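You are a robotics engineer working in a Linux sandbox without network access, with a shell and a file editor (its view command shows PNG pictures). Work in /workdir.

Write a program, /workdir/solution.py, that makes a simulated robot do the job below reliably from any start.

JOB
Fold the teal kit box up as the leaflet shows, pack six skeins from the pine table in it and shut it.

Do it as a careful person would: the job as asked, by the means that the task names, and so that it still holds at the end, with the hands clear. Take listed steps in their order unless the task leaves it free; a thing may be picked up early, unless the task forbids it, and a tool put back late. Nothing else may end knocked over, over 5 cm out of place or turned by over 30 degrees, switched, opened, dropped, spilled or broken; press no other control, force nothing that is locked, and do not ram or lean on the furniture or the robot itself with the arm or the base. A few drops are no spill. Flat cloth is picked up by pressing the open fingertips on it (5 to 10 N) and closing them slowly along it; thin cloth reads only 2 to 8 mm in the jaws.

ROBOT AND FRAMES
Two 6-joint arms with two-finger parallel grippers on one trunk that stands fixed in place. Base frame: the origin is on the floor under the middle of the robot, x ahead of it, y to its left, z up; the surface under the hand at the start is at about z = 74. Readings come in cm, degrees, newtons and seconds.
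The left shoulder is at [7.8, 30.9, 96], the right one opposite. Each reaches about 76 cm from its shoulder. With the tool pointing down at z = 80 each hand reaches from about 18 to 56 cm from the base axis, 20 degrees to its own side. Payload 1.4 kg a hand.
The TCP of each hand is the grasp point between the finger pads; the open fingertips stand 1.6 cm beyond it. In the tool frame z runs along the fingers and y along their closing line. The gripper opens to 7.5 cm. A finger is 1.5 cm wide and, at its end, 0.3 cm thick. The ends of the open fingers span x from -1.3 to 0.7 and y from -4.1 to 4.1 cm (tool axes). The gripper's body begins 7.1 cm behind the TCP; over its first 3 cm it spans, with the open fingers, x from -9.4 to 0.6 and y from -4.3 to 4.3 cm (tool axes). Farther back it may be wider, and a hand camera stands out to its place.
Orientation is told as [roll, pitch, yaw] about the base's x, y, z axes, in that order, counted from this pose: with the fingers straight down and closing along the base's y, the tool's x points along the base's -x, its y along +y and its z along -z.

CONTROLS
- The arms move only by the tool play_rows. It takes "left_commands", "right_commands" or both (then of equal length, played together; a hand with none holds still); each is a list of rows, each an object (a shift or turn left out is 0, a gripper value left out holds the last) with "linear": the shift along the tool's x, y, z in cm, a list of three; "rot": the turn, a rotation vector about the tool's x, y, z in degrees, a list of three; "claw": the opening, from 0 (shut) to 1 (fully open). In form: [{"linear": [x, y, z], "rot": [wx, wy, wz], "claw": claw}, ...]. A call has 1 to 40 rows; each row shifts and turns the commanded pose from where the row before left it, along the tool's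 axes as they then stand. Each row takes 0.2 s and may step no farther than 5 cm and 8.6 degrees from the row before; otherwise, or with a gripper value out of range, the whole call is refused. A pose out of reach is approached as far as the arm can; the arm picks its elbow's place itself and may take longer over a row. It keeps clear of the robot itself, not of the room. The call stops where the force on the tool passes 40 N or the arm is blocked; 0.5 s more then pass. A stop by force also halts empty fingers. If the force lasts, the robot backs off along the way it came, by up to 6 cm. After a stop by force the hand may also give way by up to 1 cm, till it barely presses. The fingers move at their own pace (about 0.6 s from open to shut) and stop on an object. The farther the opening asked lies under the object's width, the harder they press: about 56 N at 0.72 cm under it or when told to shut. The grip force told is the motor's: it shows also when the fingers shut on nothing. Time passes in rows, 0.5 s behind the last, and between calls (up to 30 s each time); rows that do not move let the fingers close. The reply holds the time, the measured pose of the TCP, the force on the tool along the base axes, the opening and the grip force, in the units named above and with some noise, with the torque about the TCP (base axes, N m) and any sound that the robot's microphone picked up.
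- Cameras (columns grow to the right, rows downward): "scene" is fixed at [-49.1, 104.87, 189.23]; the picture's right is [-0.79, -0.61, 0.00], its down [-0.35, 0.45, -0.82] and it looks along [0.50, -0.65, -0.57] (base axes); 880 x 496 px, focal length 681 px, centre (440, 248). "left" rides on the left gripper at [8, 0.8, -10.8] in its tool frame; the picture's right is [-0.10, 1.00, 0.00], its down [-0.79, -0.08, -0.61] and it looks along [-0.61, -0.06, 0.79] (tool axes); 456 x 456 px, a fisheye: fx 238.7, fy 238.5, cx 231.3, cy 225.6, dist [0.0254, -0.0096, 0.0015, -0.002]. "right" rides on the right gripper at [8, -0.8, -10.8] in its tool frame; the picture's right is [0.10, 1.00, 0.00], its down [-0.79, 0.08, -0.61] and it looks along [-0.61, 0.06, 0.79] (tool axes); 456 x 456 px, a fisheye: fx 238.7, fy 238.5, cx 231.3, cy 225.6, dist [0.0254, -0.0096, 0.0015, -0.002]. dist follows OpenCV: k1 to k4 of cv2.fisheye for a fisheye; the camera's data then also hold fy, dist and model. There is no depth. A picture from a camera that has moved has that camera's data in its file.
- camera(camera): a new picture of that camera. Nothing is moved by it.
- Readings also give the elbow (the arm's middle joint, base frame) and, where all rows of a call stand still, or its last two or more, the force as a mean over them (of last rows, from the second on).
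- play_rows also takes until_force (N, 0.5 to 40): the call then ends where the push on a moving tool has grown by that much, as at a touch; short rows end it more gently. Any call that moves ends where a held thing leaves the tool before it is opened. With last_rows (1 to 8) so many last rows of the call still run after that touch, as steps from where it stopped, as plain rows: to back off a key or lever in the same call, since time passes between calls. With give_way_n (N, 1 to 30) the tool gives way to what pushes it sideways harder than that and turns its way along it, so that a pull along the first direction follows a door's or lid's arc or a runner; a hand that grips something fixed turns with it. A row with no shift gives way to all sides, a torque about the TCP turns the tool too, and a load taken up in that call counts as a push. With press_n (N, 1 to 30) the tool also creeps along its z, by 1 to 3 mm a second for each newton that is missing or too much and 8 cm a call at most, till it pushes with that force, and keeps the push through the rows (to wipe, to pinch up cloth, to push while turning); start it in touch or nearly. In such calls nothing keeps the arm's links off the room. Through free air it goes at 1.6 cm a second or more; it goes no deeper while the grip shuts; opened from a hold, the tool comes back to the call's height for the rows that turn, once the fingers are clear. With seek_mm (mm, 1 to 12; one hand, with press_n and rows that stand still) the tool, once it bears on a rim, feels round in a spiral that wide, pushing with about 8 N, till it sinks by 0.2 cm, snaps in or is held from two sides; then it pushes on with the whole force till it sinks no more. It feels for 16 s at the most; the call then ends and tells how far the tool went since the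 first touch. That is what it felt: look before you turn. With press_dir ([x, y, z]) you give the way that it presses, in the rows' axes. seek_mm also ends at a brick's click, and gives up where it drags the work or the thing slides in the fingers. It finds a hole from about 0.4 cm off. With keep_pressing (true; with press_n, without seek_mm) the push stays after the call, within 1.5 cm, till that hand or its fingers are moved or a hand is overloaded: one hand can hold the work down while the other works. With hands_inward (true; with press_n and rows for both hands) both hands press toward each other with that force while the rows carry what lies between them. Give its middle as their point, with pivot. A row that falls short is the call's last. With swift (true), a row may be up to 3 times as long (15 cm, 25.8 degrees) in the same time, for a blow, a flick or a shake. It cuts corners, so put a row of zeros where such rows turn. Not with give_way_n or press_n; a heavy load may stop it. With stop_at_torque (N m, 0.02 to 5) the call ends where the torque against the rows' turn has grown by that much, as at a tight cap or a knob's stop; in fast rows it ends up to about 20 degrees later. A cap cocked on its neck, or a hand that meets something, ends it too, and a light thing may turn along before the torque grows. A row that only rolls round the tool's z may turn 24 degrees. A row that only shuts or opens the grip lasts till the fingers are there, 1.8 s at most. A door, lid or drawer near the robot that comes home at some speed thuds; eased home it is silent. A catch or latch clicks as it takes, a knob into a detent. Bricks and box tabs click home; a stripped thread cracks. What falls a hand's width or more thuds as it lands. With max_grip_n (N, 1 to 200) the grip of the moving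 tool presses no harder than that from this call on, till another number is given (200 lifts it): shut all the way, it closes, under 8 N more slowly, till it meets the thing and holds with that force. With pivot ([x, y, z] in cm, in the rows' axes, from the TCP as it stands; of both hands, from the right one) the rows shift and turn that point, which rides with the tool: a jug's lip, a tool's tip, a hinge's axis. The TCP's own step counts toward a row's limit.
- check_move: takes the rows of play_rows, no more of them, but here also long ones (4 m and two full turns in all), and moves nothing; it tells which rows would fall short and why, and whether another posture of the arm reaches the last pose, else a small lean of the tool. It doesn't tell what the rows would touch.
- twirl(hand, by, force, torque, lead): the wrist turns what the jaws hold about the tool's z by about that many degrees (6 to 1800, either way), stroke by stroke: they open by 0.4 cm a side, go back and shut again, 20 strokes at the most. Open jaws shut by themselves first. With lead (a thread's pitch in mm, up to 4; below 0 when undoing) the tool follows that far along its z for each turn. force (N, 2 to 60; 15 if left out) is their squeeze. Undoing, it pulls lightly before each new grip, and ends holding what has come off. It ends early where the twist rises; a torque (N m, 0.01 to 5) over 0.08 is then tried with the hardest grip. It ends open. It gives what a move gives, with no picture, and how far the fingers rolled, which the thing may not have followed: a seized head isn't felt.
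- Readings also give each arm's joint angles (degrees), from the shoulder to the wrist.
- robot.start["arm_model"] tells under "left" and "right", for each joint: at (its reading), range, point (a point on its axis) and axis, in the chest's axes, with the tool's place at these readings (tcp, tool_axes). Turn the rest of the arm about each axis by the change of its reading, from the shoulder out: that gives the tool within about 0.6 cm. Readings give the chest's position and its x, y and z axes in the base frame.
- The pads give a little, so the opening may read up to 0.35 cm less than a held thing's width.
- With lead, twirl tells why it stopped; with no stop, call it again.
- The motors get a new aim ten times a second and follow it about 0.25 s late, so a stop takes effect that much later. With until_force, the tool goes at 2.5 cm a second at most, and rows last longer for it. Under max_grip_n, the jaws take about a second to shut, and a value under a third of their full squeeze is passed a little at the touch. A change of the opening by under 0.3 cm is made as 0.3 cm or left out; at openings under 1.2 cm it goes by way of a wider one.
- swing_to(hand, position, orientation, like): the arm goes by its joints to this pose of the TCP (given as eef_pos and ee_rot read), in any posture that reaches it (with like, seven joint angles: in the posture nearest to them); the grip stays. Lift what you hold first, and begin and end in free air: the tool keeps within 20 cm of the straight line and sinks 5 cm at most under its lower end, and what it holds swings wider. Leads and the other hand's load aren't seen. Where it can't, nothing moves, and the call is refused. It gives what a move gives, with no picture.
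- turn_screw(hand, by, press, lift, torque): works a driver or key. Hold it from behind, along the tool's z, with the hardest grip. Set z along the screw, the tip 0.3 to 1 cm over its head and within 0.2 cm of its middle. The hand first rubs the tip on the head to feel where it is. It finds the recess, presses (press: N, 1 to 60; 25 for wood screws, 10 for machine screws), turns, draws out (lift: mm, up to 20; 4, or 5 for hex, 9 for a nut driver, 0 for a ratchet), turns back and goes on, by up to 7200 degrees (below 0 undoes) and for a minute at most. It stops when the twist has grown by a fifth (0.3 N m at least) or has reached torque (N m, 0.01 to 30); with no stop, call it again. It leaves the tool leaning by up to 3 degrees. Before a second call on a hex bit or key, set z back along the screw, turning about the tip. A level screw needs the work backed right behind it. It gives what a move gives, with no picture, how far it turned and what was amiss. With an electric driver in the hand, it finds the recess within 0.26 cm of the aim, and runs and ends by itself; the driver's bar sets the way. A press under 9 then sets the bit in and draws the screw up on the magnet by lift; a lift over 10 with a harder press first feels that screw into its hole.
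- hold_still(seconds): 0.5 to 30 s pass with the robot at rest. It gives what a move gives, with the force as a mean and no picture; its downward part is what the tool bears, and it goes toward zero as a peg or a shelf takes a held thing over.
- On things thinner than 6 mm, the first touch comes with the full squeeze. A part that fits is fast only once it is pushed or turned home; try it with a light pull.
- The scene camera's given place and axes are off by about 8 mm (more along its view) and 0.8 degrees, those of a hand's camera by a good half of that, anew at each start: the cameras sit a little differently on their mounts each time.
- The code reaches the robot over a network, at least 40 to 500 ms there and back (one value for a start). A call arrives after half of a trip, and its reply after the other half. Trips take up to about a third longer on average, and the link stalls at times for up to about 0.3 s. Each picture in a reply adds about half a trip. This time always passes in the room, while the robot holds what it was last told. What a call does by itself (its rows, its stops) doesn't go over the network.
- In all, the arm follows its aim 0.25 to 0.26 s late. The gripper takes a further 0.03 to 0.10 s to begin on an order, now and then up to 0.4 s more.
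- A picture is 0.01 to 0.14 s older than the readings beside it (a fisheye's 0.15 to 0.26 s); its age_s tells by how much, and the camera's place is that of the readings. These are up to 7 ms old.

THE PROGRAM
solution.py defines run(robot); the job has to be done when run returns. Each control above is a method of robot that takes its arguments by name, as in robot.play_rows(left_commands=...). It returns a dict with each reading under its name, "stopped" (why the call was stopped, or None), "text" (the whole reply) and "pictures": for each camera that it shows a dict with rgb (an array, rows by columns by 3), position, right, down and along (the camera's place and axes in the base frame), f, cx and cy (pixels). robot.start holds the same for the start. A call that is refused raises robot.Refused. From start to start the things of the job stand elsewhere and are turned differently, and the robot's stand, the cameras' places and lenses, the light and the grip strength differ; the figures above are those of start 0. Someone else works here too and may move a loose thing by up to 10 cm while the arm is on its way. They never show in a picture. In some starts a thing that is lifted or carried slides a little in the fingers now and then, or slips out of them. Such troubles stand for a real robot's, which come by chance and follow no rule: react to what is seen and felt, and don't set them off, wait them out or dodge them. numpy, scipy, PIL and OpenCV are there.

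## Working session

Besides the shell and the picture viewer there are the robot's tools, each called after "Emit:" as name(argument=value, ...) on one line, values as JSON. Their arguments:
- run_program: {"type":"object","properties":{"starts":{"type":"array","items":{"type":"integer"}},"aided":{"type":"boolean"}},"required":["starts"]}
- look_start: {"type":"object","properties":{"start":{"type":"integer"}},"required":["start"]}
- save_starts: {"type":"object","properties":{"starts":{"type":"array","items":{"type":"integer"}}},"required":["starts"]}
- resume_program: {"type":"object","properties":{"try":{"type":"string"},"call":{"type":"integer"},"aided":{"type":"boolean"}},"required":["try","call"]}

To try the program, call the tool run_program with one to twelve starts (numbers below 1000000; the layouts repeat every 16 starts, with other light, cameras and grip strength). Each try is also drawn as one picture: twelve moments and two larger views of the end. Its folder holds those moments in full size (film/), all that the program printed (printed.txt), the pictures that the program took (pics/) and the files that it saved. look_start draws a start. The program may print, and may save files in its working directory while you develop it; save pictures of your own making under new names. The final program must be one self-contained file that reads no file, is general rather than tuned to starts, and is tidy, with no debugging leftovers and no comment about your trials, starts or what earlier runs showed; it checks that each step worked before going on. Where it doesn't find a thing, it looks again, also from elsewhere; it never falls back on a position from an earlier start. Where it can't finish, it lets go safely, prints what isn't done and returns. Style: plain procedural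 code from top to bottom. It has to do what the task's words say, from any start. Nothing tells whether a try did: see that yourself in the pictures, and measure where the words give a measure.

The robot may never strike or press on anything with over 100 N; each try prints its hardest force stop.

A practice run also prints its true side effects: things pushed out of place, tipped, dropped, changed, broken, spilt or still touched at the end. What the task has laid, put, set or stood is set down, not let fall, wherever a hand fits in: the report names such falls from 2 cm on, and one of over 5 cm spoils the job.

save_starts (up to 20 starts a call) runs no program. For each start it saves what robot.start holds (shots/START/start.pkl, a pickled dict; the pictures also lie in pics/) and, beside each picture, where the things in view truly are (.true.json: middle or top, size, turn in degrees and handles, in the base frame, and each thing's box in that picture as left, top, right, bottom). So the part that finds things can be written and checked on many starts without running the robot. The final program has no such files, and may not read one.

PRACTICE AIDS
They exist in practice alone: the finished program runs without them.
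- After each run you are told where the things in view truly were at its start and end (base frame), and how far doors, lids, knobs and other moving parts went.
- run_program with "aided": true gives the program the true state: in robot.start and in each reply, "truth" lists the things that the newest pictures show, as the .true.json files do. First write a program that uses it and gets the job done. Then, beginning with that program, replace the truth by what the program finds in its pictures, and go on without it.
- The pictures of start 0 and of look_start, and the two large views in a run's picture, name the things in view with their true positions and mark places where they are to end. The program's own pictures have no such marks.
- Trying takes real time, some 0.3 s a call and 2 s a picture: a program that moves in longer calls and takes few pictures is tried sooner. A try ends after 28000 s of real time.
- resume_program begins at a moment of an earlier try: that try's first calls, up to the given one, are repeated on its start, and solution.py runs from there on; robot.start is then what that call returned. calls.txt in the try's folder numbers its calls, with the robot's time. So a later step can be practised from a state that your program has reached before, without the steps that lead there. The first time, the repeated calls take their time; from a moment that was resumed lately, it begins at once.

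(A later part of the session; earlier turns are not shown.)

```bash
cd /workdir; cat src/a_geometry.py src/b_card.py src/d_motion.py
```

```text
"""Fold the teal kit box as its leaflet shows, pack six skeins in it and shut it.

Lengths are in cm, angles in degrees and forces in N. A hand is named by its side s: 1 is the left one, -1 the right one.
Box axes: the origin is on the table under the middle of the floor panel, x runs toward the lid and y to the left.
"""
from contextlib import suppress
from types import SimpleNamespace

import cv2
import numpy as np
from scipy.ndimage import binary_fill_holes, distance_transform_edt, label, map_coordinates
from scipy.optimize import least_squares, linear_sum_assignment
from scipy.spatial import KDTree
from scipy.spatial.transform import Rotation

TABLE = 74.0
HAND = {1: 'left', -1: 'right'}
X, Y, Z = np.eye(3)

S = SimpleNamespace()   # what the program knows of the robot and of the box; begin() fills it


class GiveUp(Exception):
    """The job can't go on; the text tells why."""


class Mishap(Exception):
    """A step has gone wrong in a way that another try may mend."""


# ------------------------------------------------------------------ frames

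def sind(a):
    return np.sin(np.radians(a))


def cosd(a):
    return np.cos(np.radians(a))


def unit(v):
    return v / np.maximum(np.linalg.norm(v, axis=-1, keepdims=True), 1e-9)


def rot(vector):
    """The matrix of a rotation vector."""
    return cv2.Rodrigues(np.radians(np.array(vector, float)))[0]


def rotvec(R):
    return Rotation.from_matrix(R).as_rotvec(degrees=True)


def frame(R=np.eye(3), p=(0, 0, 0)):
    T = np.eye(4)
    T[:3, :3], T[:3, 3] = R, p
    return T


def nudge(v):
    """The frame of a shift v[:3] and a turn v[3:]."""
    return frame(rot(v[3:6]), v[:3])


def hinge(vector, point):
    """The frame of a turn about a point."""
    R = rot(vector)
    return frame(R, point - R @ point)


def on_table(x, y, heading=0.):
    return frame(rot(Z * heading), [x, y, TABLE])


def heading_of(T):
    return np.degrees(np.arctan2(T[1, 0], T[0, 0]))


def inv(T):
    return frame(T[:3, :3].T, -T[:3, :3].T @ T[:3, 3])


def apply(T, points):
    return np.asarray(points, float) @ T[:3, :3].T + T[:3, 3]


def blend(A, B, share):
    turn = rotvec(A[:3, :3].T @ B[:3, :3])
    return frame(A[:3, :3] @ rot(turn * share), A[:3, 3] + (B[:3, 3] - A[:3, 3]) * share)


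# ------------------------------------------------------------------ arms

DOWN = np.diag([-1., 1., -1.])
TIP = frame(p=[0, 0, 1.6])          # from the TCP to the point between the fingertips
JOINTS = [0, 1, 3, 4, 5, 6]         # the readings that are real joints
STRAIGHTEST = 30                    # the elbow is kept bent, for near full stretch the arm is unsteady


def arm_model(start, s):
    model = start['arm_model'][HAND[s]]
    chest = frame(np.array(start['chest axes']).T, start['chest position'])
    tool = frame(Rotation.from_matrix(np.array(model['tool_axes']).T).as_matrix(), model['tcp'])
    limits = np.array(model['range'], float)[JOINTS]
    limits[2, 0] = STRAIGHTEST
    return SimpleNamespace(at=np.array(model['at'])[JOINTS], range=limits, tool=chest @ tool,
                           point=apply(chest, np.array(model['point'])[JOINTS]),
                           axis=unit(np.array(model['axis'])[JOINTS] @ chest[:3, :3].T))


def chain(s, q):
    """The pose of the TCP at these joint angles, and a point on each joint's axis, and the axes."""
    arm, T, points, axes = S.arm[s], np.eye(4), [], []
    for axis, point, angle in zip(arm.axis, arm.point, q - arm.at):
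        points.append(apply(T, point))
        axes.append(T[:3, :3] @ axis)
        T = T @ hinge(axis * angle, point)
    return T @ arm.tool, np.array(points), np.array(axes)


def joints_for(s, goal):
    """The joint angles for a pose of the TCP, whatever the joints' ranges; the elbow is straight if it is too far."""
    def flat(v):
        return complex(v[2], v[0])

    T0, p, a = S.straight[s]
    wrist0 = np.array([p[4, 0], p[5, 1], p[5, 2]])
    wrist = apply(goal @ inv(T0), wrist0) - p[0]
    turn = np.degrees(np.arctan2(wrist[1], wrist[0]))
    pitch, yaw, roll = Rotation.from_matrix(rot(-Z * turn) @ goal[:3, :3] @ T0[:3, :3].T).as_euler('YZX', degrees=True)
    upper, fore = flat(p[2] - p[1]), flat(p[3] - p[2])
    span = complex(wrist[2], np.hypot(*wrist[:2])) - flat(p[1] - p[0]) - flat(wrist0 - p[3]) * np.exp(1j * np.radians(pitch))
    cosine = (abs(span) ** 2 - abs(upper) ** 2 - abs(fore) ** 2) / (2 * abs(upper) * abs(fore))
    bend = np.arccos(np.clip(cosine, -1, 1)) - np.angle(fore / upper)
    lean, bend = np.degrees([np.angle(span / (upper + fore * np.exp(1j * bend))), bend])
    return np.array([turn * a[0, 2], lean, 90 + bend, pitch - lean - bend, 90 + yaw * a[4, 2], roll * a[5, 0]])


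def read_pose(reply, s):
    turn = Rotation.from_euler('xyz', reply[HAND[s] + '_ee_rot'], degrees=True).as_matrix()
    return frame(turn @ DOWN, reply[HAND[s] + '_eef_pos'])


# ------------------------------------------------------------------ the card

CARD = 0.25


def panel_table():
    """For each panel: its parent, a point on its crease, the way from the crease into it, and its outline when flat."""
    def whole(*half):
        return list(half) + [(x, -y) for x, y in half[::-1]]

    table = {'floor': (None, None, None, whole((-6.9, 9.65), (6.9, 9.65))),
             'front': ('floor', (-6.9, 0), (-1, 0), whole((-11.6, 9.65), (-6.9, 9.65))),
             'rim': ('front', (-11.6, 0), (-1, 0), whole((-12.3, 9.35), (-11.6, 9.35))),
             'inner': ('rim', (-12.3, 0), (-1, 0), whole((-16.75, 3.65), (-17, 3.8), (-17, 6.8), (-16.75, 6.95), (-16.75, 9.2), (-12.3, 9.35))),
             'back': ('floor', (6.9, 0), (1, 0), whole((6.9, 9.65), (11.6, 9.65))),
             'lid': ('back', (11.6, 0), (1, 0), whole((11.6, 9.3), (24.4, 9.3))),
             'flap': ('lid', (24.4, 0), (1, 0), whole((24.4, 8.7), (28.2, 7.6)))}
    for s in HAND:
        for name, parent, at, way, outline in (
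                ('side', 'floor', (0, 9.65), (0, 1), [(-6.55, 14.35), (6.55, 14.35), (6.55, 9.65), (-6.55, 9.65)]),
                ('front ear', ('side', s), (-6.55, 0), (-1, 0), [(-12.4, 13.2), (-10.8, 14.2), (-6.55, 14.2), (-6.55, 9.95), (-12.4, 9.95)]),
                ('back ear', ('side', s), (6.55, 0), (1, 0), [(6.55, 14.2), (10.3, 14.2), (11.9, 13.2), (11.9, 9.95), (6.55, 9.95)]),
                ('wing', 'lid', (0, 9.3), (0, 1), [(12.3, 9.3), (12.3, 9.8), (13.6, 11.4), (16.4, 13.1), (22.3, 13.1), (23.8, 9.7), (23.8, 9.3)])):
            table[name, s] = (parent, (at[0], s * at[1]), (way[0], s * way[1]), [(x, s * y) for x, y in outline][::s])
    return table


PANELS = panel_table()
INDEX = {name: k for k, name in enumerate(PANELS)}


def cell(points):
    """Row and column of points of the flat blank in BLANK."""
    return tuple(np.clip(np.rint((np.moveaxis(np.asarray(points)[..., :2], -1, 0) + 32) * 20), 0, 1279).astype(int))


def draw_blank():
    """A map of the flat blank that holds each panel's index, and -1 off the card."""
    blank = np.full((1280, 1280), -1, np.int16)
    for name, panel in PANELS.items():
        cv2.fillPoly(blank, [np.column_stack(cell(panel[3])[::-1]).astype(np.int32)], INDEX[name])
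    return blank


BLANK = draw_blank()


def sample_edges():
    """Points along the panels' outlines: their panel, place, outward normal, and whether the card is cut there."""
    rows = []
    for name, panel in PANELS.items():
        outline = np.array(panel[3])
        for a, b in zip(outline, np.roll(outline, -1, 0)):
            length = np.linalg.norm(b - a)
            normal = np.array([a[1] - b[1], b[0] - a[0]]) / length
            count = int(length / .7) if length > 1 else 0
            rows += [[INDEX[name], *(a + (b - a) * (k + .7) / (count + .4)), 0, *normal, 0] for k in range(count)]
    rows = np.array(rows)
    return SimpleNamespace(panel=rows[:, 0].astype(int), point=rows[:, 1:4], normal=rows[:, 4:7],
                           cut=BLANK[cell(rows[:, 1:4] + .12 * rows[:, 4:7])] < 0)


def sample_faces():
    """Points spread over the panels."""
    grid = np.array([(x, y, CARD / 2) for x in np.arange(-16, 28, 1.35) for y in np.linspace(-13.4, 13.4, 19)])
    grid = grid[BLANK[cell(grid)] >= 0]
    return SimpleNamespace(panel=BLANK[cell(grid)], point=grid)


EDGES, FACES = sample_edges(), sample_faces()


def panel_frames(angles):
    """For each panel the frame that takes points of the flat blank to where they are with the creases at these angles."""
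    frames = [np.eye(4)]
    for name, (parent, at, way, _) in list(PANELS.items())[1:]:
        fold = hinge(np.array([way[1], -way[0], 0]) * angles.get(name, 0), np.array([*at, CARD / 2]))
        frames.append(frames[INDEX[parent]] @ fold)
    return np.array(frames)


def placed(frames, panels, points, shift=1):
    """Where points of the flat blank (or directions, with shift 0) are on the folded card."""
    return np.einsum('nij,nj->ni', frames[panels, :3, :3], points) + shift * frames[panels, :3, 3]


def carried_by(crease):
    """The indices of the panels that turn with a crease."""
    names = [crease]
    for name, panel in PANELS.items():
        if panel[0] in names:
            names.append(name)
    return [INDEX[name] for name in names]


def card_distance(frames, eye, targets, own=None):
    """How far from the eye the rays toward the targets meet the card, apart from each target's own panel."""
    starts = np.einsum('pji,pj->pi', frames[:, :3, :3], eye - frames[:, :3, 3])
    ways = np.einsum('pji,nj->npi', frames[:, :3, :3], unit(targets - eye))
    far = (CARD / 2 - starts[:, 2]) / (ways[..., 2] + 1e-9)
    panels = np.arange(len(frames))
    hit = (far > 0) & (BLANK[cell(starts + ways * far[..., None])] == panels)
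    if own is not None:
        hit &= own[:, None] != panels
    return np.where(hit, far, np.inf).min(1)

# ------------------------------------------------------------------ moving the hands

STIFF = np.array([80., 80, 80, 10, 10, 10])         # of the joints, in N m for each radian
DRAG = np.array([.2, .68, .42, .28, .32, .3])       # how far friction keeps a moving joint behind its command
PLAY = np.array([.16, .11, .05, .04, .08, .06])     # how far a link trails its motor
SAG = np.array([0, -.2, .17, -.13, 0, 0])           # what the arm's weight adds to the lag
OPEN = 7.5


def waypoint(s, R, point, gap=0., finger=0, push=(0, 0, 0), axes=None):
    """A goal for a hand, told for the left hand and mirrored for the right one, in box axes unless others are given.

    The tool is turned as R with its jaws gap apart. The fingertip on the side `finger` of the tool's y (0: the point between
    the tips) is at `point`, and is to press with the force `push` on what it meets there.
    """
    axes, mirror, side = S.box if axes is None else axes, np.array([1, s, 1]), s * finger * gap / 2
    pose = axes @ frame(R * np.outer(mirror, mirror), mirror * point) @ frame(p=-Y * side)
    return SimpleNamespace(pose=pose, gap=gap, side=side, push=axes[:3, :3] @ (mirror * push))


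def stance(head=0., lean=0., spin=0., tilt=0.):
    """The tool's turn: its fingers lean from straight down toward the heading `head`, spun about themselves and tilted along the pads."""
    return rot(Z * head) @ rot(-Y * lean) @ rot(Z * spin) @ DOWN @ rot(Y * tilt)


def between(a, b, share):
    return SimpleNamespace(pose=blend(a.pose, b.pose, share), gap=a.gap + (b.gap - a.gap) * share,
                           side=a.side + (b.side - a.side) * share, push=a.push + (b.push - a.push) * share)


def true_joints(s, reply=None, hand=None):
    hand = hand or S.hand[s]
    return joints_for(s, read_pose(reply or S.reply, s)) + hand.offset - PLAY * np.clip(hand.way, -1, 1)


def true_pose(s):
    return frame(p=S.hand[s].shift) @ chain(s, true_joints(s))[0]


def fingertip(s):
    """Where the fingertip that the hand's last waypoint named has got to, in the box axes of the left hand."""
    return apply(inv(S.box) @ true_pose(s) @ TIP, Y * S.hand[s].goal.side) * [1, s, 1]


def opening(s):
    return S.reply[HAND[s] + '_opening']


def joints_at(s, pose):
    """The true joint angles for a pose of the fingertips; at the end of a joint's range, their place counts before their turn."""
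    def miss(q):
        D = inv(goal) @ chain(s, q)[0] @ TIP
        return np.r_[D[:3, 3], rotvec(D[:3, :3]) / 50]

    goal = frame(p=-S.hand[s].shift) @ pose
    low, high = (S.arm[s].range + [1.5, -1.5]).T + S.hand[s].offset
    free = joints_for(s, goal @ inv(TIP))
    within = np.clip(free, low + .01, high - .01)
    return free if np.all(free == within) else least_squares(miss, within, bounds=(low, high), xtol=1e-4, max_nfev=12).x


def command_for(s, goal):
    """The pose to command for a waypoint, with allowance for the arm's errors, its friction and its give under the push."""
    hand, q = S.hand[s], joints_at(s, goal.pose)
    hand.way = np.clip(hand.way + 3 * (q - hand.joints) / DRAG, np.minimum(hand.way, -1), np.maximum(hand.way, 1))
    hand.joints = q
    _, points, axes = chain(s, q)
    torque = np.cross(axes, apply(goal.pose, Y * goal.side) - hand.shift - points) @ goal.push / 100
    motor = q - hand.offset + SAG + DRAG * hand.way + PLAY * np.clip(hand.way, -1, 1) + np.degrees(torque / STIFF)
    return chain(s, np.clip(motor, *(S.arm[s].range + [.5, -.5]).T))[0]


def start_afresh(s):
    """Go on from where the hand is measured to be."""
    hand = S.hand[s]
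    hand.sent, hand.joints = read_pose(S.reply, s), true_joints(s)
    hand.goal = SimpleNamespace(pose=true_pose(s) @ TIP, gap=hand.goal.gap, side=0., push=np.zeros(3))


def call(control, **arguments):
    S.reply = getattr(S.robot, control)(**arguments)
    S.clicks += S.reply['text'].count('click')
    return S.reply


def play(paths, carrying=False):
    """Run the hands through their lists of waypoints, which are equally long, with a row or more for each."""
    while min(map(len, paths.values())):
        rows, reached, before = {s: [] for s in paths}, [], {s: S.hand[s].goal for s in HAND}
        for k, goals in enumerate(zip(*paths.values())):
            if len(reached) > 34:
                break
            commands = {s: command_for(s, goal) for s, goal in zip(paths, goals)}
            steps = {s: inv(S.hand[s].sent) @ commands[s] for s in paths}
            count = 1 + int(max(max(np.linalg.norm(rotvec(D[:3, :3])) / 8.4, np.linalg.norm(D[:3, 3]) / 4.8) for D in steps.values()))
            for s, goal in zip(paths, goals):
                for n in range(count):
                    D = inv(blend(np.eye(4), steps[s], n / count)) @ blend(np.eye(4), steps[s], (n + 1) / count)
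                    rows[s].append({'linear': D[:3, 3].tolist(), 'rot': rotvec(D[:3, :3]).tolist(), 'claw': min(goal.gap / OPEN, 1.)})
                S.hand[s].sent, S.hand[s].goal = commands[s], goal
            reached += [k + 1] * count
        reply = call('play_rows', **{HAND[s] + '_commands': rows[s] for s in paths})
        stop, done = reply['stopped'] or '', reached[-1]
        for s in HAND:
            if stop or HAND[s] + ' hand out of reach' in reply['text']:
                start_afresh(s)
        if 'held thing' in stop and not carrying:
            # Card that the jaws only brush counts as a held thing, so both hands take up their ways again.
            done = reached[int(stop.split('row ')[1].split()[0]) - 1] - 1
            paths = {s: paths.get(s) or [before[s]] * max(map(len, paths.values())) for s in HAND}
        elif stop or 'hand out of reach' in reply['text']:
            raise Mishap(stop or 'a hand fell short')
        paths = {s: path[done:] for s, path in paths.items()}


def move(routes, speed=15., carrying=False):
    """Move hands in straight lines through equally many waypoints, at up to `speed` cm a second."""
    paths, last = {s: [] for s in routes}, [S.hand[s].goal for s in routes]
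    for goals in zip(*routes.values()):
        count = 1 + int(max(max(np.linalg.norm(a.pose[:3, 3] - b.pose[:3, 3]) / (.2 * speed), abs(a.gap - b.gap) / 2.5,
                                np.linalg.norm(rotvec(a.pose[:3, :3].T @ b.pose[:3, :3])) / min(7.5, .8 * speed),
                                np.linalg.norm(a.push - b.push) / 5) for a, b in zip(last, goals)))
        for s, a, b in zip(routes, last, goals):
            paths[s] += [between(a, b, (n + 1) / count) for n in range(count)]
        last = goals
    play(paths, carrying)


def go(s, *goals, speed=15., carrying=False):
    move({s: goals}, speed, carrying)


def travel(s, goal, speed=25., carrying=False):
    """Move through free air in a straight line, turning the wrist the way round that its joints allow."""
    start = S.hand[s].goal
    first, last = joints_at(s, start.pose), joints_at(s, goal.pose)
    route = [between(start, goal, share) for share in (1 / 3, 2 / 3)]
    for k, step in enumerate(route):
        step.pose[:3, :3] = chain(s, first + (last - first) * (k + 1) / 3)[0][:3, :3]
    go(s, *route, goal, goal, speed=speed, carrying=carrying)


def settle(s, tolerance=.15):
    """Bring a free hand closer to its waypoint than friction has left it."""
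    hand = S.hand[s]
    for _ in range(3):
        if np.linalg.norm((true_pose(s) @ TIP - hand.goal.pose)[:3, 3]) < tolerance:
            return
        miss = hand.joints - true_joints(s)
        give = joints_for(s, hand.sent) - joints_for(s, read_pose(S.reply, s)) - SAG
        hand.way = np.where(np.abs(miss) > .08, np.sign(miss) * np.clip(np.sign(miss) * give / DRAG, 1, 3), hand.way)
        play({s: [hand.goal]})


def grip(s, gap=0., force=200):
    """Set the jaws and wait for them; they press with `force` at the most."""
    goal = S.hand[s].goal
    S.hand[s].goal = SimpleNamespace(**{**vars(goal), 'gap': gap})
    if call('play_rows', **{HAND[s] + '_commands': [{'claw': gap / OPEN}]}, max_grip_n=force)['stopped']:
        goals = {side: [S.hand[side].goal] for side in HAND}
        for side in HAND:
            start_afresh(side)
        move(goals)


def wait(seconds):
    call('hold_still', seconds=seconds)


def rise(s, height, gap=None, out=0.):
    """Stop pressing and go up till the fingertips are this high over the table, and `out` farther from the robot."""
    goal = S.hand[s].goal
    lift = Z * max(0, TABLE + height - goal.pose[2, 3]) + X * out
    go(s, *[SimpleNamespace(pose=frame(p=way) @ goal.pose, gap=goal.gap if gap is None else gap, side=0., push=np.zeros(3))
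            for way in (0 * lift, lift)])


MIDDLE = on_table(39, 0)


def home(s):
    travel(s, waypoint(s, stance(-90, 0, 60), [-7, 27, 19], OPEN, axes=MIDDLE))
    sent = S.hand[s].sent       # rows are steps, and one that fell a little short isn't told; this sets the command outright
    call('swing_to', hand=HAND[s], position=sent[:3, 3].tolist(),
         orientation=Rotation.from_matrix(sent[:3, :3] @ DOWN).as_euler('xyz', degrees=True).tolist())
```

```bash
cd /workdir; cat src/e_seeing.py src/z_run.py src/dev.py
```

```text
# ------------------------------------------------------------------ looking

CALIBRATION_VIEWS = [((-1, 6, 20), (-90, 6, 0)), ((5, -3, 18), (-90, 40, 0)), ((9, 2, 16), (-90, 15, -30)), ((-4, 4, 16), (0, 0, -135)),
                     ((2, 0, 10), (-125, 25, 98)), ((0, 3, 14), (-90, 38, 90)), ((0, 12, 16), (-90, 8, 90))]
TOUCH_HEIGHT = .14      # where fingertips are read that press lightly on the card
SKEIN_VIEWS = [((-4, 23, 19), (0, 0, 0)), ((11, 17, 17), (-15, 12, 0)), ((-7, 20, 17), (0, -10, 35)), ((6, 6, 18), (-30, 15, 0))]


def photo(s):
    return S.robot.camera(camera=HAND[s])['pictures'][HAND[s]]


def picture(s):
    """A new picture from a hand that has come to rest, and the true frame of its camera."""
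    for _ in range(4):
        view = make_view(photo(s))
        if np.linalg.norm((read_pose(S.reply, s) @ S.lens[s] - view.pose)[:3, 3]) < .15:
            break
        wait(.5)
    return view, true_pose(s) @ S.hand[s].mount @ S.lens[s]


def sound(fit):
    return fit.matched >= 25 and fit.share > .5 and fit.astray < .05 and fit.spread[:2].max() < .35


def find_box(view, camera, angles, doubt, spans, panels=None):
    """Fit the box to a picture, near where it was or else anywhere around; None if it isn't found."""
    for wide in (False, True):
        box = S.box @ search_box(view, inv(S.box) @ camera, angles, 18, 48) if wide else S.box
        fit = fit_card(view, inv(box) @ camera, angles, doubt, spans, panels=panels)
        if sound(fit):
            fit.box = box @ fit.box
            return fit
    return None


def fit_hands(sights, touches):
    """Set the errors of both arms and the box's place from sights of the flat blank and touches on it; gives the worst misfit."""
    def misses(v):
        rows = []
        for s, error in zip(HAND, v[3:].reshape(2, 15)):
            def pose(q):
                return frame(p=error[6:9]) @ chain(s, q + error[:6])[0]

            for sight in sights[s]:
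                E = inv(pose(sight.joints) @ nudge(error[9:])) @ on_table(*v[:3]) @ sight.camera @ inv(S.lens[s])
                rows.append(np.r_[E[:3, 3] / .1, rotvec(E[:3, :3]) / .22])
            rows += [[((pose(joints) @ TIP)[2, 3] - TABLE - TOUCH_HEIGHT) / .05] for joints in touches[s]]
            ahead = np.array([0, 15, 100, 65, 90, 0])
            rows += [error[:6] / [.6, .6, .8, 2.5, 2, 3], error[9:] / [.4, .4, .4, .25, .25, .25],
                     np.r_[(pose(ahead) - chain(s, ahead)[0])[:3, 3] / .4, error[6:9] / 2]]
        return np.concatenate(rows)

    best = least_squares(misses, np.r_[S.box[:2, 3], heading_of(S.box), np.zeros(30)], max_nfev=8)
    S.box = on_table(*best.x[:3])
    for s, error in zip(HAND, best.x[3:].reshape(2, 15)):
        S.hand[s].offset, S.hand[s].shift, S.hand[s].mount = error[:6], error[6:9], nudge(error[9:])
        start_afresh(s)
    return np.abs(best.fun).max() * .1


def map_table(sights):
    """Set S.room: how far each point of MAP is from the table's edges and from what stands on it, skeins apart."""
    votes = np.zeros(MAP.shape[:2])
    for sight in sights:
        bare = cv2.morphologyEx(np.uint8(sight.view.wood | sight.view.red), cv2.MORPH_CLOSE, np.ones((5, 5)))
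        votes += lookup(bare, pixels(sight.view, S.box @ sight.camera, MAP))
    blank = cv2.dilate(np.uint8(BLANK[cell(apply(inv(S.box), MAP))] >= 0), np.ones((7, 7)))
    free = cv2.morphologyEx(blank | (votes >= np.maximum(1, .35 * cv2.dilate(votes, np.ones((13, 13))))), cv2.MORPH_OPEN, np.ones((9, 9)))
    parts = label(free)[0]
    S.room = distance_transform_edt(binary_fill_holes(parts == np.bincount(parts[free > 0]).argmax())) * MAP_STEP


def touch_floor(s):
    """Set the shut fingertips lightly on the flat blank; gives the joint angles that are read there."""
    def at(z, down=0.):
        return waypoint(s, stance(-90, 8, 90), [-3, 6, z], push=-down * Z)

    travel(s, at(9))
    go(s, at(2), at(.2), at(-.2, 3.5), speed=6)
    joints = true_joints(s) - S.hand[s].offset
    rise(s, 9)
    home(s)
    return joints


def calibrate():
    """Look at the flat blank from several sides and touch it, to learn where it lies and how far off the arms' readings are."""
    for _ in range(3):
        sights = {s: [] for s in HAND}
        for s in HAND:
            for point, turn in CALIBRATION_VIEWS:
                travel(s, waypoint(s, stance(*turn), point, OPEN, axes=MIDDLE))
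                view, camera = picture(s)
                fit = find_box(view, camera, {}, (.01, .01, 2, 4), (30, 20, 12, 8, 5, 3, 2.5, 2.5))
                if fit:
                    S.box = fit.box
                    sights[s].append(SimpleNamespace(view=view, camera=fit.camera, joints=true_joints(s) - S.hand[s].offset))
            home(s)
        if min(map(len, sights.values())) >= 5 and fit_hands(sights, {s: [] for s in HAND}) < .8:
            fit_hands(sights, {s: [touch_floor(s)] for s in HAND})
            return map_table(sights[1] + sights[-1])
    raise GiveUp('the flat box was not found')


def make_out(view, camera, angles, free):
    """Fit the box's place and the free creases to a picture, beginning with these angles; None if that doesn't work."""
    loose = [k for crease in free for k in carried_by(crease)]
    base = find_box(view, camera, angles, (1.5, 4, .1, .2), (14, 9, 6, 4, 2.5), [k for k in INDEX.values() if k not in loose])
    if not base:
        return None
    eye = inv(base.box) @ camera
    for crease in free:
        guess, tries = angles.get(crease, 0), np.arange(-51, 130, 3.)
        angles[crease] = tries[np.argmax([agreement(view, eye, {**angles, crease: a}) - abs(a - guess) / 60 for a in tries])]
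    fit = fit_card(view, eye, angles, (.3, 1, .1, .2), (4, 3, 2.5), free)
    fit.box = base.box @ fit.box
    return fit if sound(fit) else None


def look(s, free=(), states=({},), unsure=3):
    """Bring the box's place and the free creases up to date from a hand's picture; tells whether that worked.

    states are the ways in which the box may be folded by now; the one that agrees best with the picture is taken.
    """
    view, camera = picture(s)
    fits = [make_out(view, camera, {**S.angles, **state}, sorted(free, key=INDEX.get)) for state in states]
    fit = max(filter(None, fits), key=lambda fit: agreement(view, fit.camera, fit.angles), default=None)
    if not fit or max(fit.unsure.values(), default=0) > unsure:
        return False
    S.box, S.angles = fit.box, fit.angles
    return True


BOX_VIEWS = [((0, 8, 18), (-90, 6, 0)), ((-4, 10, 18), (-90, 5, 55)), ((4, 10, 17), (-90, 12, -25)), ((-6, 2, 17), (0, 0, 0))]


def inspect(s, free=(), states=({},)):
    """Look at the box from above with one hand, from one place after another if need be; the other hand has to be away."""
    card = np.concatenate([placed(panel_frames({**S.angles, **state}), EDGES.panel, EDGES.point) for state in states])
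    higher = max(0, card[card[:, 0] < 12, 2].max() - 13)
    for unsure in (3, 10):
        for point, turn in BOX_VIEWS:
            axes = on_table(np.clip(S.box[0, 3], 34, 42), np.clip(S.box[1, 3], -6, 8))
            travel(s, waypoint(s, stance(*turn), point + Z * higher, OPEN, axes=axes))
            if look(s, free, states, unsure):
                return
    raise GiveUp('the box could not be made out')


def in_box(point):
    """Whether a point in box axes is over the box's floor."""
    return np.all(np.abs(point[:2]) < [6.9, 9.65])


def loose_skeins(view, camera):
    """The skeins in a picture that lie on the pine table."""
    return [p for p in skeins_in(view, camera)
            if on_map(S.room, [p])[0] > .5 and np.linalg.norm(p - camera[:3, 3]) < 55 and not in_box(apply(inv(S.box), p))]


def find_skeins(count):
    """The places of the skeins on the pine table, the nearest to the robot first; it looks on till it has seen `count`."""
    found = []
    for point, turn in SKEIN_VIEWS * 2:
        for s in HAND:
            travel(s, waypoint(s, stance(*turn), point, OPEN, axes=MIDDLE))
            found += [p for p in loose_skeins(*picture(s)) if all(np.linalg.norm(p - known) > 3.5 for known in found)]
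            home(s)
        if len(found) >= count:
            break
    return sorted(found, key=lambda p: p[0])


def packed_skeins(s):
    """Look into the box from two places; gives the middle of each skein's underside, in box axes."""
    inspect(s)
    eyes, tops = [], []
    for y in (6, -3):
        travel(s, waypoint(s, stance(), [4.5, y, 16], OPEN))
        view, camera = picture(s)
        eye = inv(S.box) @ camera
        ways = rays(view, eye, cores_in(view))
        eyes.append(eye[:3, 3])
        tops.append(eye[:3, 3] + ways * (CARD + SKEIN_HEIGHT - eye[2, 3]) / ways[:, 2:])
    home(s)
    found = []
    for first in tops[0]:
        second = min(tops[1], key=lambda p: np.linalg.norm(p - first), default=first)
        shares = np.linalg.lstsq(np.column_stack([first - eyes[0], eyes[1] - second]), eyes[1] - eyes[0], rcond=None)[0]
        found.append(eyes[0] + shares[0] * (first - eyes[0]) if np.linalg.norm(first - second) < 2 else first)
    return [top - Z * SKEIN_HEIGHT for top in found if in_box(top)]

# ------------------------------------------------------------------ the job

def begin(robot):
    S.robot, S.reply, S.clicks = robot, robot.start, 0
    S.arm = {s: arm_model(robot.start, s) for s in HAND}
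    S.straight = {s: chain(s, np.array([0, 0, 90, 0, 90, 0])) for s in HAND}
    S.hand = {s: SimpleNamespace(offset=np.zeros(6), shift=np.zeros(3), mount=np.eye(4), way=np.zeros(6), goal=SimpleNamespace(gap=OPEN))
              for s in HAND}
    S.lens = {s: inv(read_pose(robot.start, s)) @ make_view(robot.start['pictures'][HAND[s]]).pose for s in HAND}
    S.box, S.angles = MIDDLE, {}
    for s in HAND:
        start_afresh(s)


def get_ready():
    for s in HAND:
        home(s)
    calibrate()
    S.place = working_place()
    make_room(S.place)


def fold_sides():
    s = first_side()
    fold_side(s)
    shift_box(s, S.place)
    fold_side(-s)


def fold_front_ears():
    for s in HAND:
        fold_ear(s, 'front ear', bend_front_ear)


STEPS = [(get_ready, 'making room'), (fold_sides, 'the sides'), (fold_front_ears, 'the front ears'),
         (start_front, 'the front wall'), (lock_front, 'the inner wall'), (fold_back_ears, 'the back ears'),
         (start_back, 'the back wall'), (fold_left_wing, 'the left wing'), (fold_right_wing, 'the right wing'), (fold_flap, 'the flap'),
         (pack, 'packing'), (shut, 'shutting the lid')]


def run(robot):
    begin(robot)
    for k, (step, _) in enumerate(STEPS):
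        try:
            step()
        except (GiveUp, Mishap, robot.Refused) as reason:
            print(f'Stopped: {reason}. Not done: ' + ', '.join(name for _, name in STEPS[k:]) + '.')
            back_off()
            return


# ================================================================== DEV ONLY
import pickle, sys, glob, traceback
DEV = SimpleNamespace(calls=0, shots=[], ang={}, box=None, skeins=[], quiet=0, seen={}, n=0, track=[])
NAMES = {'front wall': 'front', 'wall top': 'rim', 'inner wall': 'inner', 'back wall': 'back', 'lid': 'lid', 'lid flap': 'flap'}
for _s in HAND:
    NAMES.update({HAND[_s] + ' side': ('side', _s), HAND[_s] + ' front ear': ('front ear', _s), HAND[_s] + ' back ear': ('back ear', _s), HAND[_s] + ' lid wing': ('wing', _s)})
def short(n): return n if isinstance(n, str) else {'side': 's', 'front ear': 'fe', 'back ear': 'be', 'wing': 'w'}[n[0]] + 'RL'[n[1] > 0]
def fmt(v, d=1): return ','.join(f'{x:.{d}f}' for x in np.ravel(v))
def log(*a):
    with open('log.txt', 'a') as f: print(*a, file=f)
def truth(r):
    DEV.seen = {}
    for t in r.get('truth', []):
        if t['name'] == 'teal kit box': DEV.box = t['centre'] + [t['yaw'] + 90, t['tilt']]
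        elif t['name'][13:] in NAMES: DEV.seen[NAMES[t['name'][13:]]] = t['now']
    sk = [t['centre'] + [t['tilt']] for t in r.get('truth', []) if t['name'] == 'skein']
    DEV.skeins = sk
    for t in r.get('truth', []):
        for n, d in (('lid', 11.1), ('lid flap', 19.4)):
            if t['name'] == 'teal kit box ' + n and 'back' not in DEV.seen and DEV.box and DEV.box[4] < 3:
                p = apply(inv(on_table(DEV.box[0], DEV.box[1], DEV.box[3])), t['centre'])
                c = apply(panel_frames({**DEV.ang, **DEV.seen, 'back': 0})[INDEX[NAMES[n]]], [6.9 + d, 0, .125])
                DEV.seen['back'] = np.degrees(np.angle(complex(p[0] - 6.9, p[2] - .125) / complex(c[0] - 6.9, c[2] - .125)))
    DEV.changed = {n: a for n, a in DEV.seen.items() if abs(a - DEV.ang.get(n, 0)) > .7}
    DEV.ang.update(DEV.changed)
def felt(s):
    h = S.hand[s]; q = joints_for(s, read_pose(S.reply, s)); give = joints_for(s, h.sent) - q - SAG
    T, pts, axs = chain(s, q); J = np.cross(axs, apply(T @ TIP, Y * h.goal.side) - pts) / 100
    return S.box[:3, :3].T @ np.linalg.lstsq(np.degrees(J / STIFF[:, None]) / DRAG[:, None], give / DRAG - np.clip(h.way, -1, 1) * .7, rcond=None)[0] * [1, s, 1]
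def where():
    st = [f for f in traceback.extract_stack()[:-1] if f.name not in ('call', 'play', 'move', 'go', 'w_call', 'w_play', 'picture', 'w_picture', '<lambda>', 'w_look', 'where', '<listcomp>', '<dictcomp>')]
    return '<'.join(f'{f.name}:{f.lineno}' if i < 1 or st[-1].name in ('travel', 'rise', 'wait', 'grip', 'settle') else f.name for i, f in enumerate(st[::-1][:2]))
def state(hands):
    out = []
    for s in hands:
        h = S.hand[s]; e = S.box[:3, :3].T @ (true_pose(s) @ TIP - h.goal.pose)[:3, 3] * [1, s, 1]
        out.append(f'{"RL"[s > 0]} {fmt(fingertip(s), 2)} e{fmt(e)} F{fmt(felt(s), 0)} o{opening(s):.1f}')
    return ' '.join(out)
def tstate():
    b = DEV.box and fmt(DEV.box)
    out = ('' if b == getattr(DEV, 'lastbox', 0) else f'box {b} ') + ' '.join(f'{short(n)}={a:.0f}' for n, a in DEV.changed.items())
    DEV.lastbox = b
    return out
_call = call
def w_call(control, **a):
    r = _call(control, **a); DEV.calls += 1; truth(r)
    extra = [l for l in r['text'].split('\n') if l and not l.startswith(('time', 'left_', 'right_', 'chest', 'left joints', 'right joints', 'stops so'))]
    if control == 'swing_to': pass
    elif control != 'camera':
        hands = [s for s in HAND if HAND[s] + '_commands' in a] or [s for s in HAND if S.hand[s].goal.pose[2, 3] < 89] or HAND
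        log(DEV.calls, where(), state(hands), '|', tstate())
        for s in hands: h = S.hand[s]; DEV.track.append(dict(s=s, at=where(), want=h.joints.copy(), got=true_joints(s), read=joints_for(s, read_pose(r, s)), sent=joints_for(s, h.sent), way=h.way.copy(), push=h.goal.push, stop=r['stopped']))
    elif DEV.changed: log(DEV.calls, 'camera |', tstate())
    if extra: log('   TEXT', extra)
    return r
call = w_call
def photo(s):
    r = S.robot.camera(camera=HAND[s]); DEV.calls += 1; truth(r); DEV.pic = r['pictures'][HAND[s]]
    if DEV.changed: log(DEV.calls, 'camera |', tstate())
    return DEV.pic
_picture = picture
def w_picture(s):
    view, camera = _picture(s)
    DEV.shots.append(dict(s=s, call=DEV.calls, at=where(), pic=DEV.pic, camera=camera, box=S.box, angles=dict(S.angles), tbox=DEV.box, ang={**DEV.ang, **DEV.seen}, skeins=DEV.skeins))
    return view, camera
picture = w_picture
_look = look
def w_look(s, free=(), *a):
    ok = _look(s, free, *a); DEV.shots[-1].update(after=S.box, angles_after=dict(S.angles), free=free)
    log(f'   LOOK#{len(DEV.shots) - 1}', 'RL'[s > 0], where(), ok, fmt([*S.box[:2, 3], heading_of(S.box)]), 'true', DEV.box and fmt(DEV.box),
        *[f'{short(n)}={S.angles.get(n, 0):.1f}({DEV.seen.get(n, DEV.ang.get(n, 0)):.1f}{"" if n in DEV.seen else "?"})' for n in free], f'fit {DEV.fit.matched}/{DEV.fit.share:.2f}/{DEV.fit.astray:.2f}/{DEV.fit.spread[:2].max():.2f}')
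    return ok
look = w_look
_fit_card = fit_card
def fit_card(*a, **k):
    DEV.fit = _fit_card(*a, **k); return DEV.fit
_back_off = back_off
def back_off():
    log('   BACKOFF', repr(sys.exc_info()[1])); _back_off()
_find_skeins = find_skeins
def find_skeins(n):
    f = _find_skeins(n); log('   SKEINS', *[fmt(p[:2]) for p in f]); return f
_packed = packed_skeins
def packed_skeins(s):
    f = _packed(s); log('   INSIDE', *[fmt(p) for p in f], 'true', *[fmt(np.r_[apply(inv(on_table(DEV.box[0], DEV.box[1], DEV.box[3])), p[:3]) - Z * 1.35, p[3]]) for p in DEV.skeins if DEV.box and in_box(apply(inv(S.box), p[:3]))]); return f
_best = best_grasp
def best_grasp(s, place, others):
    g = _best(s, place, others); log('   GRASP', fmt(place), fmt(g)); return g
_fit_hands = fit_hands
def fit_hands(sights, touches):
    before = [fmt((frame(p=S.hand[s].shift) @ chain(s, q + S.hand[s].offset)[0] @ TIP)[2, 3] - TABLE, 2) for s in HAND for q in touches[s]]
    w = _fit_hands(sights, touches); log('   CAL', [len(v) for v in sights.values()], before, f'{w:.2f}', fmt([*S.box[:2, 3], heading_of(S.box)]), *[fmt(np.r_[h.offset, h.shift]) for h in S.hand.values()]); return w
_joints_at = joints_at
def joints_at(s, pose):
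    q = _joints_at(s, pose); D = inv(frame(p=S.hand[s].shift) @ chain(s, q)[0] @ TIP) @ pose
    if sys._getframe(1).f_code.co_name == 'command_for' and (np.linalg.norm(D[:3, 3]) > .2 or np.linalg.norm(rotvec(D[:3, :3])) > 3) and DEV.n != DEV.calls:
        DEV.n = DEV.calls; log('   LIMIT', 'RL'[s > 0], fmt(q - S.hand[s].offset, 0), fmt([np.linalg.norm(D[:3, 3]), np.linalg.norm(rotvec(D[:3, :3]))]))
    return q
def plain(v):
    return v
def mark(tag):
    log('MARK', tag, 'call', DEV.calls, 'time', S.reply['time'], '|', ' '.join(f'{short(n)}={a:.0f}' for n, a in DEV.ang.items() if abs(a) > .7))
    pickle.dump((tag, {k: v for k, v in vars(S).items() if k != 'robot'} | {'reply': {k: v for k, v in S.reply.items() if k != 'pictures'}},
                 {k: v for k, v in vars(DEV).items() if k not in ('shots', 'fit', 'pic', 'track')}), open(f'state_{tag}.pkl', 'wb'))
def run(robot):
    steps = [f for f, _ in STEPS]; names = [f.__name__ for f in steps]; first = 0
    if robot.start['time'] > 0:
        r = robot.start
        for f in sorted(glob.glob('/workdir/runs/*/state_*.pkl'))[::-1]:
            try: d = pickle.load(open(f, 'rb'))
            except Exception: continue
            if isinstance(d, tuple) and abs(d[1]['reply']['time'] - r['time']) < 1.5 and all(np.allclose(d[1]['reply'][h + '_eef_pos'], r[h + '_eef_pos'], atol=.05) for h in HAND.values()):
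                vars(S).update(d[1]); vars(DEV).update(d[2]); S.robot = robot; log('resumed', f); first = names.index(d[0].replace('failed_', '')) + ('failed' not in d[0])
                if 'failed' in d[0]:
                    S.angles.update(DEV.ang); S.box = on_table(DEV.box[0], DEV.box[1], DEV.box[3])
                    for s in HAND: rise(s, 22); home(s)
                break
        else: return log('NO STATE')
    else:
        begin(robot); truth(robot.start)
    try:
        for f in steps[first:first + 1 if UNTIL == 'one' else names.index(UNTIL) + 1 if UNTIL else None]:
            f(); mark(f.__name__)
        log('FINISHED')
    except (GiveUp, Mishap, robot.Refused) as e:
        log('GAVE UP', repr(e)); print('GAVE UP', repr(e)); mark('failed_' + f.__name__)
    finally:
        pickle.dump(DEV.shots, open('shots.pkl', 'wb')); pickle.dump(DEV.track, open('track.pkl', 'wb'))
```

```bash
cd /workdir; cat src/f_space.py src/g_walls.py
```

```text
# ------------------------------------------------------------------ trying and trying again

def back_off():
    """Let go gently, take the hands straight up and then aside; a hand that can't get past the robot's body first goes farther out."""
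    for s in HAND:
        with suppress(Mishap):
            rise(s, 0, min(OPEN, opening(s) + 1.2))
    for s in sorted(HAND, key=lambda s: -S.hand[s].goal.pose[2, 3]):
        for out in (0, 0, 4, 4):
            with suppress(Mishap):
                rise(s, 17, out=out)
                home(s)
                break


def let_go(s, height=10, gap=None):
    rise(s, height, gap)
    home(s)


def work(what, action, check, tries=3):
    """Do a step till its check, which looks at the outcome, finds it done."""
    for _ in range(tries):
        try:
            action()
        except Mishap:
            back_off()
        if check():
            return
    raise GiveUp(what)


# ------------------------------------------------------------------ skeins

SKEIN_GRIP = 14


def over_skein(s, place, height, gap, lean=None, turn=0.):
    """The waypoint that has the jaws round a skein at `place` if height is 0; a hand that leans far also turns outward."""
    lean = lean_at(s, place) if lean is None else lean
    out, far = (place - S.arm[s].point[0]) * [1, s, 0], np.clip((lean - 20) / 12, 0, 1)
    R = rot(Z * (turn + np.degrees(np.arctan2(out[1], out[0])) * far))
    return waypoint(s, R @ stance(0, lean), place * [1, s, 1] + R @ [.35 - .5 * far * height, 0, 1.3 + height], gap, axes=np.eye(4))


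def lean_at(s, place):
    """Near the robot the hand stands upright, to keep its camera off the robot's body; far out it leans as much as it must."""
    lean = np.clip(2.5 * (place[0] - 27), -6, 20)
    while lean < 48 and joints_for(s, over_skein(s, place, 0, 0, lean).pose @ inv(TIP))[2] < STRAIGHTEST + 14:
        lean += 2
    return lean


def best_grasp(s, place, others):
    """The gap, lean and turn with which the fingers best keep clear of the card and of the other skeins."""
    def drawback(grasp):
        pose = over_skein(s, place, 0, *grasp).pose
        fingers = apply(pose, [(x, side * y, -up) for up in np.arange(0, 6, .5) for x in np.linspace(.7, -.7 - .9 * up, 6)
                               for y in np.linspace(SKEIN_RADIUS, grasp[0] / 2 + .3 + .28 * up, 4) for side in (1, -1)])
        clear = [np.maximum(np.linalg.norm((fingers - p)[:, :2], axis=1) - SKEIN_RADIUS, fingers[:, 2] - p[2] - SKEIN_HEIGHT).min() for p in others]
        clear.append(card.query(fingers)[0].min() - .3)
        q = joints_for(s, pose @ inv(TIP)) - S.hand[s].offset
        return max(0, .6 - min(clear)) + .002 * abs(grasp[2]) + .1 * (OPEN - grasp[0]) + .05 * np.abs(q - np.clip(q, *S.arm[s].range.T)).sum()

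    frames, lean = panel_frames(S.angles), lean_at(s, place)
    card = KDTree(apply(S.box, np.concatenate([placed(frames, part.panel, part.point) for part in (EDGES, FACES)])))
    return min([(gap, lean * cosd(turn), turn) for gap in (OPEN, 6.6, 5.8) for turn in range(-90, 91, 15)], key=drawback)


def grasp_skein(s, place, others):
    """Grasp a skein and lift it over the others; gives the hand's lean."""
    gap, lean, turn = best_grasp(s, place, others)
    travel(s, over_skein(s, place, 7, gap, lean, turn))
    go(s, over_skein(s, place, 3, gap, lean, turn), speed=8)
    settle(s, .3)
    go(s, over_skein(s, place, 0, gap, lean, turn), speed=8)
    grip(s, 0, SKEIN_GRIP)
    if opening(s) < 2:
        raise Mishap('no skein in the jaws')
    go(s, over_skein(s, place, 3.3, 0, lean, turn), speed=10, carrying=True)
    return lean


def take_skein(s, place):
    """Look from close by at the skein that was seen at this place on the table, and pick it up."""
    travel(s, over_skein(s, place, 7, OPEN))
    seen = sorted(loose_skeins(*picture(s)), key=lambda p: np.linalg.norm(p - place))
    if not seen or np.linalg.norm(seen[0] - place) > 2.5:
        raise Mishap('the skein is not where it was')
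    return grasp_skein(s, seen[0], seen[1:] + [p for p in S.skeins if np.linalg.norm(p - place) > 3])


def release_skein(s, gap):
    if opening(s) < 2:
        raise Mishap('the skein has slipped')
    grip(s, gap)
    rise(s, 9)


# ------------------------------------------------------------------ making room

def working_place():
    """A place straight before the robot where the blank is clear of other things and leaves a strip of table on its left."""
    def drawback(y):
        box = on_table(40, y)
        around = on_map(S.room, apply(box, EDGES.point[EDGES.point[:, 0] > 0])).min()
        strip = on_map(S.room, apply(box, [(x, 24, 0) for x in range(-10, 9, 2)])).min()
        return 3 * max(0, 3 - around) + max(0, 3.2 - strip) + .03 * abs(y)

    return on_table(40, min(np.arange(-5, 7.1, .5), key=drawback))


def first_side():
    """The side wall that is handier to fold where the blank lies."""
    return min(HAND, key=lambda s: abs(apply(S.box, Y * 15 * s)[0] - 38) + 2 * s)


def hindrance(points, goal):
    """By how much skeins at these points would be in the way of the blank as it goes to its goal, or of the hands there."""
    swept = np.concatenate([apply(blend(S.box, goal, share), EDGES.point[::2]) for share in np.linspace(0, 1, 6)])
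    clear = np.linalg.norm(points[:, None, :2] - swept[:, :2], axis=2).min(1)
    x, y, _ = apply(inv(goal), points).T
    lanes = np.interp(x, [-16, -10, 6, 12], [21, 23, 23, 20]) - np.abs(y)
    x, y, _ = apply(inv(S.box), points).T
    first_lane = np.minimum(np.interp(x, [-8, -4, 6, 11], [0, 22.5, 22.5, 0]) - np.abs(y), y * first_side())
    return sum(np.maximum(0, v) for v in (3.6 - clear, lanes, first_lane, 18.5 - np.abs(points[:, 1])))


def parking_spot(s, others, goal):
    """The best free spot on a hand's side for a skein."""
    spots = np.array([(x, s * y, TABLE) for x in np.arange(25, 56, .5) for y in np.arange(16, 38, .5)])
    spacing = np.linalg.norm(spots[:, None] - np.array(others), axis=2).min(1)
    cost = (hindrance(spots, goal) + np.maximum(0, .6 - np.minimum(.6, (np.abs(apply(inv(goal), spots)[:, 1]) - 23)))
            + 3 * np.maximum(0, 3.2 - on_map(S.room, spots)) + np.maximum(0, 2.5 - on_map(S.room, spots + 6 * X))
            + 3 * np.maximum(0, 6.6 - spacing) + .02 * np.abs(spots[:, 0] - 30) + .01 * np.abs(spots[:, 1]))
    return spots[cost.argmin()]


def make_room(goal):
    """Set aside the skeins that are in the way or hard to reach, the nearest first."""
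    def troublesome(place):
        return hindrance(place[None], goal)[0] > .6 or place[0] > 57

    def side_of(place):
        return 1 if apply(inv(S.box), place)[1] > 0 else -1

    def clear():
        for k, place in enumerate(S.skeins):
            if troublesome(place):
                s = side_of(place)
                take_skein(s, place)
                S.skeins[k] = parking_spot(s, S.skeins[:k] + S.skeins[k + 1:], goal)
                go(s, over_skein(s, S.skeins[k], 3.6, 0), carrying=True)
                go(s, over_skein(s, S.skeins[k], -.05, 0), speed=6, carrying=True)
                release_skein(s, OPEN)
                home(s)

    def check():
        S.skeins = find_skeins(6)
        return not any(map(troublesome, S.skeins))

    if not check():
        work('the skeins could not be set aside', clear, check, 6)


def apart(a, b, shift, turn):
    """Whether two places of the box differ by more than this shift or this turn."""
    return np.linalg.norm((a - b)[:2, 3]) > shift or abs(heading_of(inv(a) @ b)) > turn


def confirm_place(s):
    """Look from where a hand hovers; a box that is no longer where the step was planned for ends the try."""
    planned = S.box
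    if look(s) and apart(S.box, planned, 1.3, 4):
        raise Mishap('the box has been moved')
    S.box = planned


def folded(s, crease, rest, least, *also):
    """Look whether a crease, which should rest at the angle `rest`, is beyond `least`; `also` are creases that may have moved."""
    inspect(s, (crease, *also), ({crease: rest}, {}))
    home(s)
    return S.angles[crease] > least


def bring(s, slide, goal):
    """Slide the box till it is seen to be at its goal."""
    def check():
        inspect(s)
        home(s)
        return not apart(S.box, goal, 1.2, 3)

    if apart(S.box, goal, 1.2, 3):
        work('the box could not be slid into place', slide, check)


def shift_box(s, goal):
    """Take the box by an upright side wall and slide it to its goal."""
    def at_wall(height, gap, box=None):
        return waypoint(s, stance(0, np.clip(2.5 * (S.box[0, 3] - 28), 0, 10)), [1, 9.7, height], gap, axes=box)

    def slide():
        travel(s, at_wall(10, 4.5))
        confirm_place(s)
        go(s, at_wall(3.1, 4.5), speed=10)
        go(s, at_wall(3.1, .8), speed=5)
        grip(s, 0, 25)
        go(s, at_wall(3.1, 0, goal), speed=6)
        S.box = goal
        let_go(s, 10, 3)

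    bring(s, slide, goal)


# ------------------------------------------------------------------ sides and ears

def hold_floor(s, x, y, force, turn=(-90, 30, 90)):
    """Hold the box down with shut fingertips on its floor; gives the waypoint of that."""
    def at(z, down=0.):
        return waypoint(s, stance(*turn), [x, y, z], push=-down * Z)

    travel(s, at(11))
    confirm_place(s)
    go(s, at(4), at(1.2))
    go(s, at(-.1, 2), speed=2.5)
    go(s, at(-.1, force))
    return S.hand[s].goal


def bend_side(s):
    """Lift a side wall by its edge, get a finger under it and bend it over till it will spring back upright."""
    def tip(y, z, lean=40, push=(0, 0)):
        return waypoint(s, stance(-90, lean, 90), [0, y, z], OPEN, 1, (0, *push))

    def on_wall(angle, radius, inward, onward):
        return tip(9.65 + radius * cosd(angle), radius * sind(angle) - .3, 40,
                   (-inward * cosd(angle) - onward * sind(angle), onward * cosd(angle) - inward * sind(angle)))

    def lift(*steps):
        """The pad rubs the wall's edge up, while the other hand keeps the blank from sliding."""
        move({s: [tip(9.35 + 4.7 * cosd(angle), 4.7 * sind(angle) - .42, 8, (-inward, up)) for angle, inward, up in steps],
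              -s: [SimpleNamespace(**{**vars(hold), 'push': hold.push + .55 * inward * s * S.box[:3, 1]}) for _, inward, _ in steps]}, speed=4)

    def pry():
        """A try that slips off still leaves the edge a little raised, which gives the next one more hold."""
        for _ in range(4):
            go(s, tip(15.5, 1.5, 8))
            go(s, tip(15.2, -.3, 8, (0, -1)), speed=4)
            lift((0, 2, -1), (0, 10, -1))
            lift((2, 10, 1), (5, 10, 2.5), (10, 10, 3), (15, 10, 3.5), (22, 10, 3), (30, 9, 2.5), (38, 8, 2), (45, 7, 2))
            if fingertip(s)[1] > 9.3:
                wait(2)
                return lift((30, 3, 1), (20, 0, 0))
            lift((60, 0, 4))
            go(s, tip(15.5, 4.5, 8))
        raise Mishap('the side wall slips off the finger')

    now = S.angles.get(('side', s), 0)
    hold = hold_floor(-s, 0, 4, 22)
    if now < 15:
        travel(s, tip(15.5, 9, 8))
        confirm_place(s)
        pry()
        go(s, tip(15.5, 1.2, 20))
    elif now < 30:
        travel(s, tip(15.5, 9))
    if now < 30:
        go(s, tip(15.5, .6))
        go(s, tip(13.6, .6), on_wall(20, 3.9, 1, 3), on_wall(35, 3.8, 1, 4), on_wall(50, 3.7, 1, 4), speed=6)
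        now = 65
    else:
        travel(s, tip(12.5 + 4.7 * cosd(now), 10))
        go(s, tip(12 + 4.7 * cosd(now), 3.7 * sind(now) - .3))
    go(s, *[on_wall(angle, 3.7, 0, 4) for angle in np.linspace(now, 132, 6)], on_wall(140, 3.7, 0, 8), speed=8)
    force = 8
    while fingertip(s)[2] > 1.35 and force < 20:
        force += np.clip(5 * (fingertip(s)[2] - 1.3), .8, 3)
        go(s, on_wall(153, 3.7, 0, force), speed=5)
    wait(7)
    go(s, *[on_wall(angle, 3.7, 0, 0) for angle in (140, 120, 70)], tip(13, 9, 20), speed=10)
    let_go(-s)


def fold_side(s):
    work(f'the {HAND[s]} side is not up', lambda: bend_side(s), lambda: folded(s, ('side', s), 91, 84, ('front ear', s), ('back ear', s)), 4)


def at_ear(s, end, angle, gap=0., height=2.5, radius=3.2, finger=0, off=0.):
    """The waypoint with the jaws across an ear, the front one if `end` is -1 and the back one if it is 1."""
    along = np.array([end * cosd(angle), -sind(angle), 0])
    point = [end * 6.55, 9.75, height] + radius * along + off * np.array([end * sind(angle), cosd(angle), 0])
    return waypoint(s, stance(spin=angle - 180 if end < 0 else -angle), point, gap, finger)


def twist_ear(s, end, first):
    """Pinch an ear, turn it in beyond its place and ease it back."""
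    go(s, at_ear(s, end, first, .6), speed=5)
    grip(s)
    go(s, *[at_ear(s, end, angle) for angle in np.linspace(first, 151, 11)], speed=8)
    wait(6)
    go(s, *[at_ear(s, end, angle) for angle in np.linspace(151, 89, 5)], speed=8)
    rise(s, 9, 3)


def bend_front_ear(s):
    """The wrist can't turn all the way with the ear, so one finger first sweeps it part of the way."""
    def outside(angle, gap, height=2.5, off=1.7):
        point = [-6.55 - 4 * cosd(angle) - off * sind(angle), 9.75 - 4 * sind(angle) + off * cosd(angle), height]
        return waypoint(s, stance(spin=-140), point, gap, -1)

    now = S.angles.get(('front ear', s), 0)
    hold_floor(-s, 4.5, 4, 15)
    if now < 30:
        travel(s, outside(now, OPEN, 9))
        go(s, outside(now, OPEN))
        go(s, outside(now / 2, 5, off=.3), outside(20, 3, off=.2), speed=5)
    else:
        now = max(now, 40)
        travel(s, at_ear(s, -1, now, 4, 9))
        go(s, at_ear(s, -1, now, 4))
    twist_ear(s, -1, max(now, 40))
    let_go(-s)


def fold_ear(s, name, bend):
    work(f'the {HAND[s]} {name} is not folded in', lambda: bend(s), lambda: folded(s, (name, s), 89, 85.5))
    S.angles.update({(name, s): 89, ('side', s): 89.5})
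```

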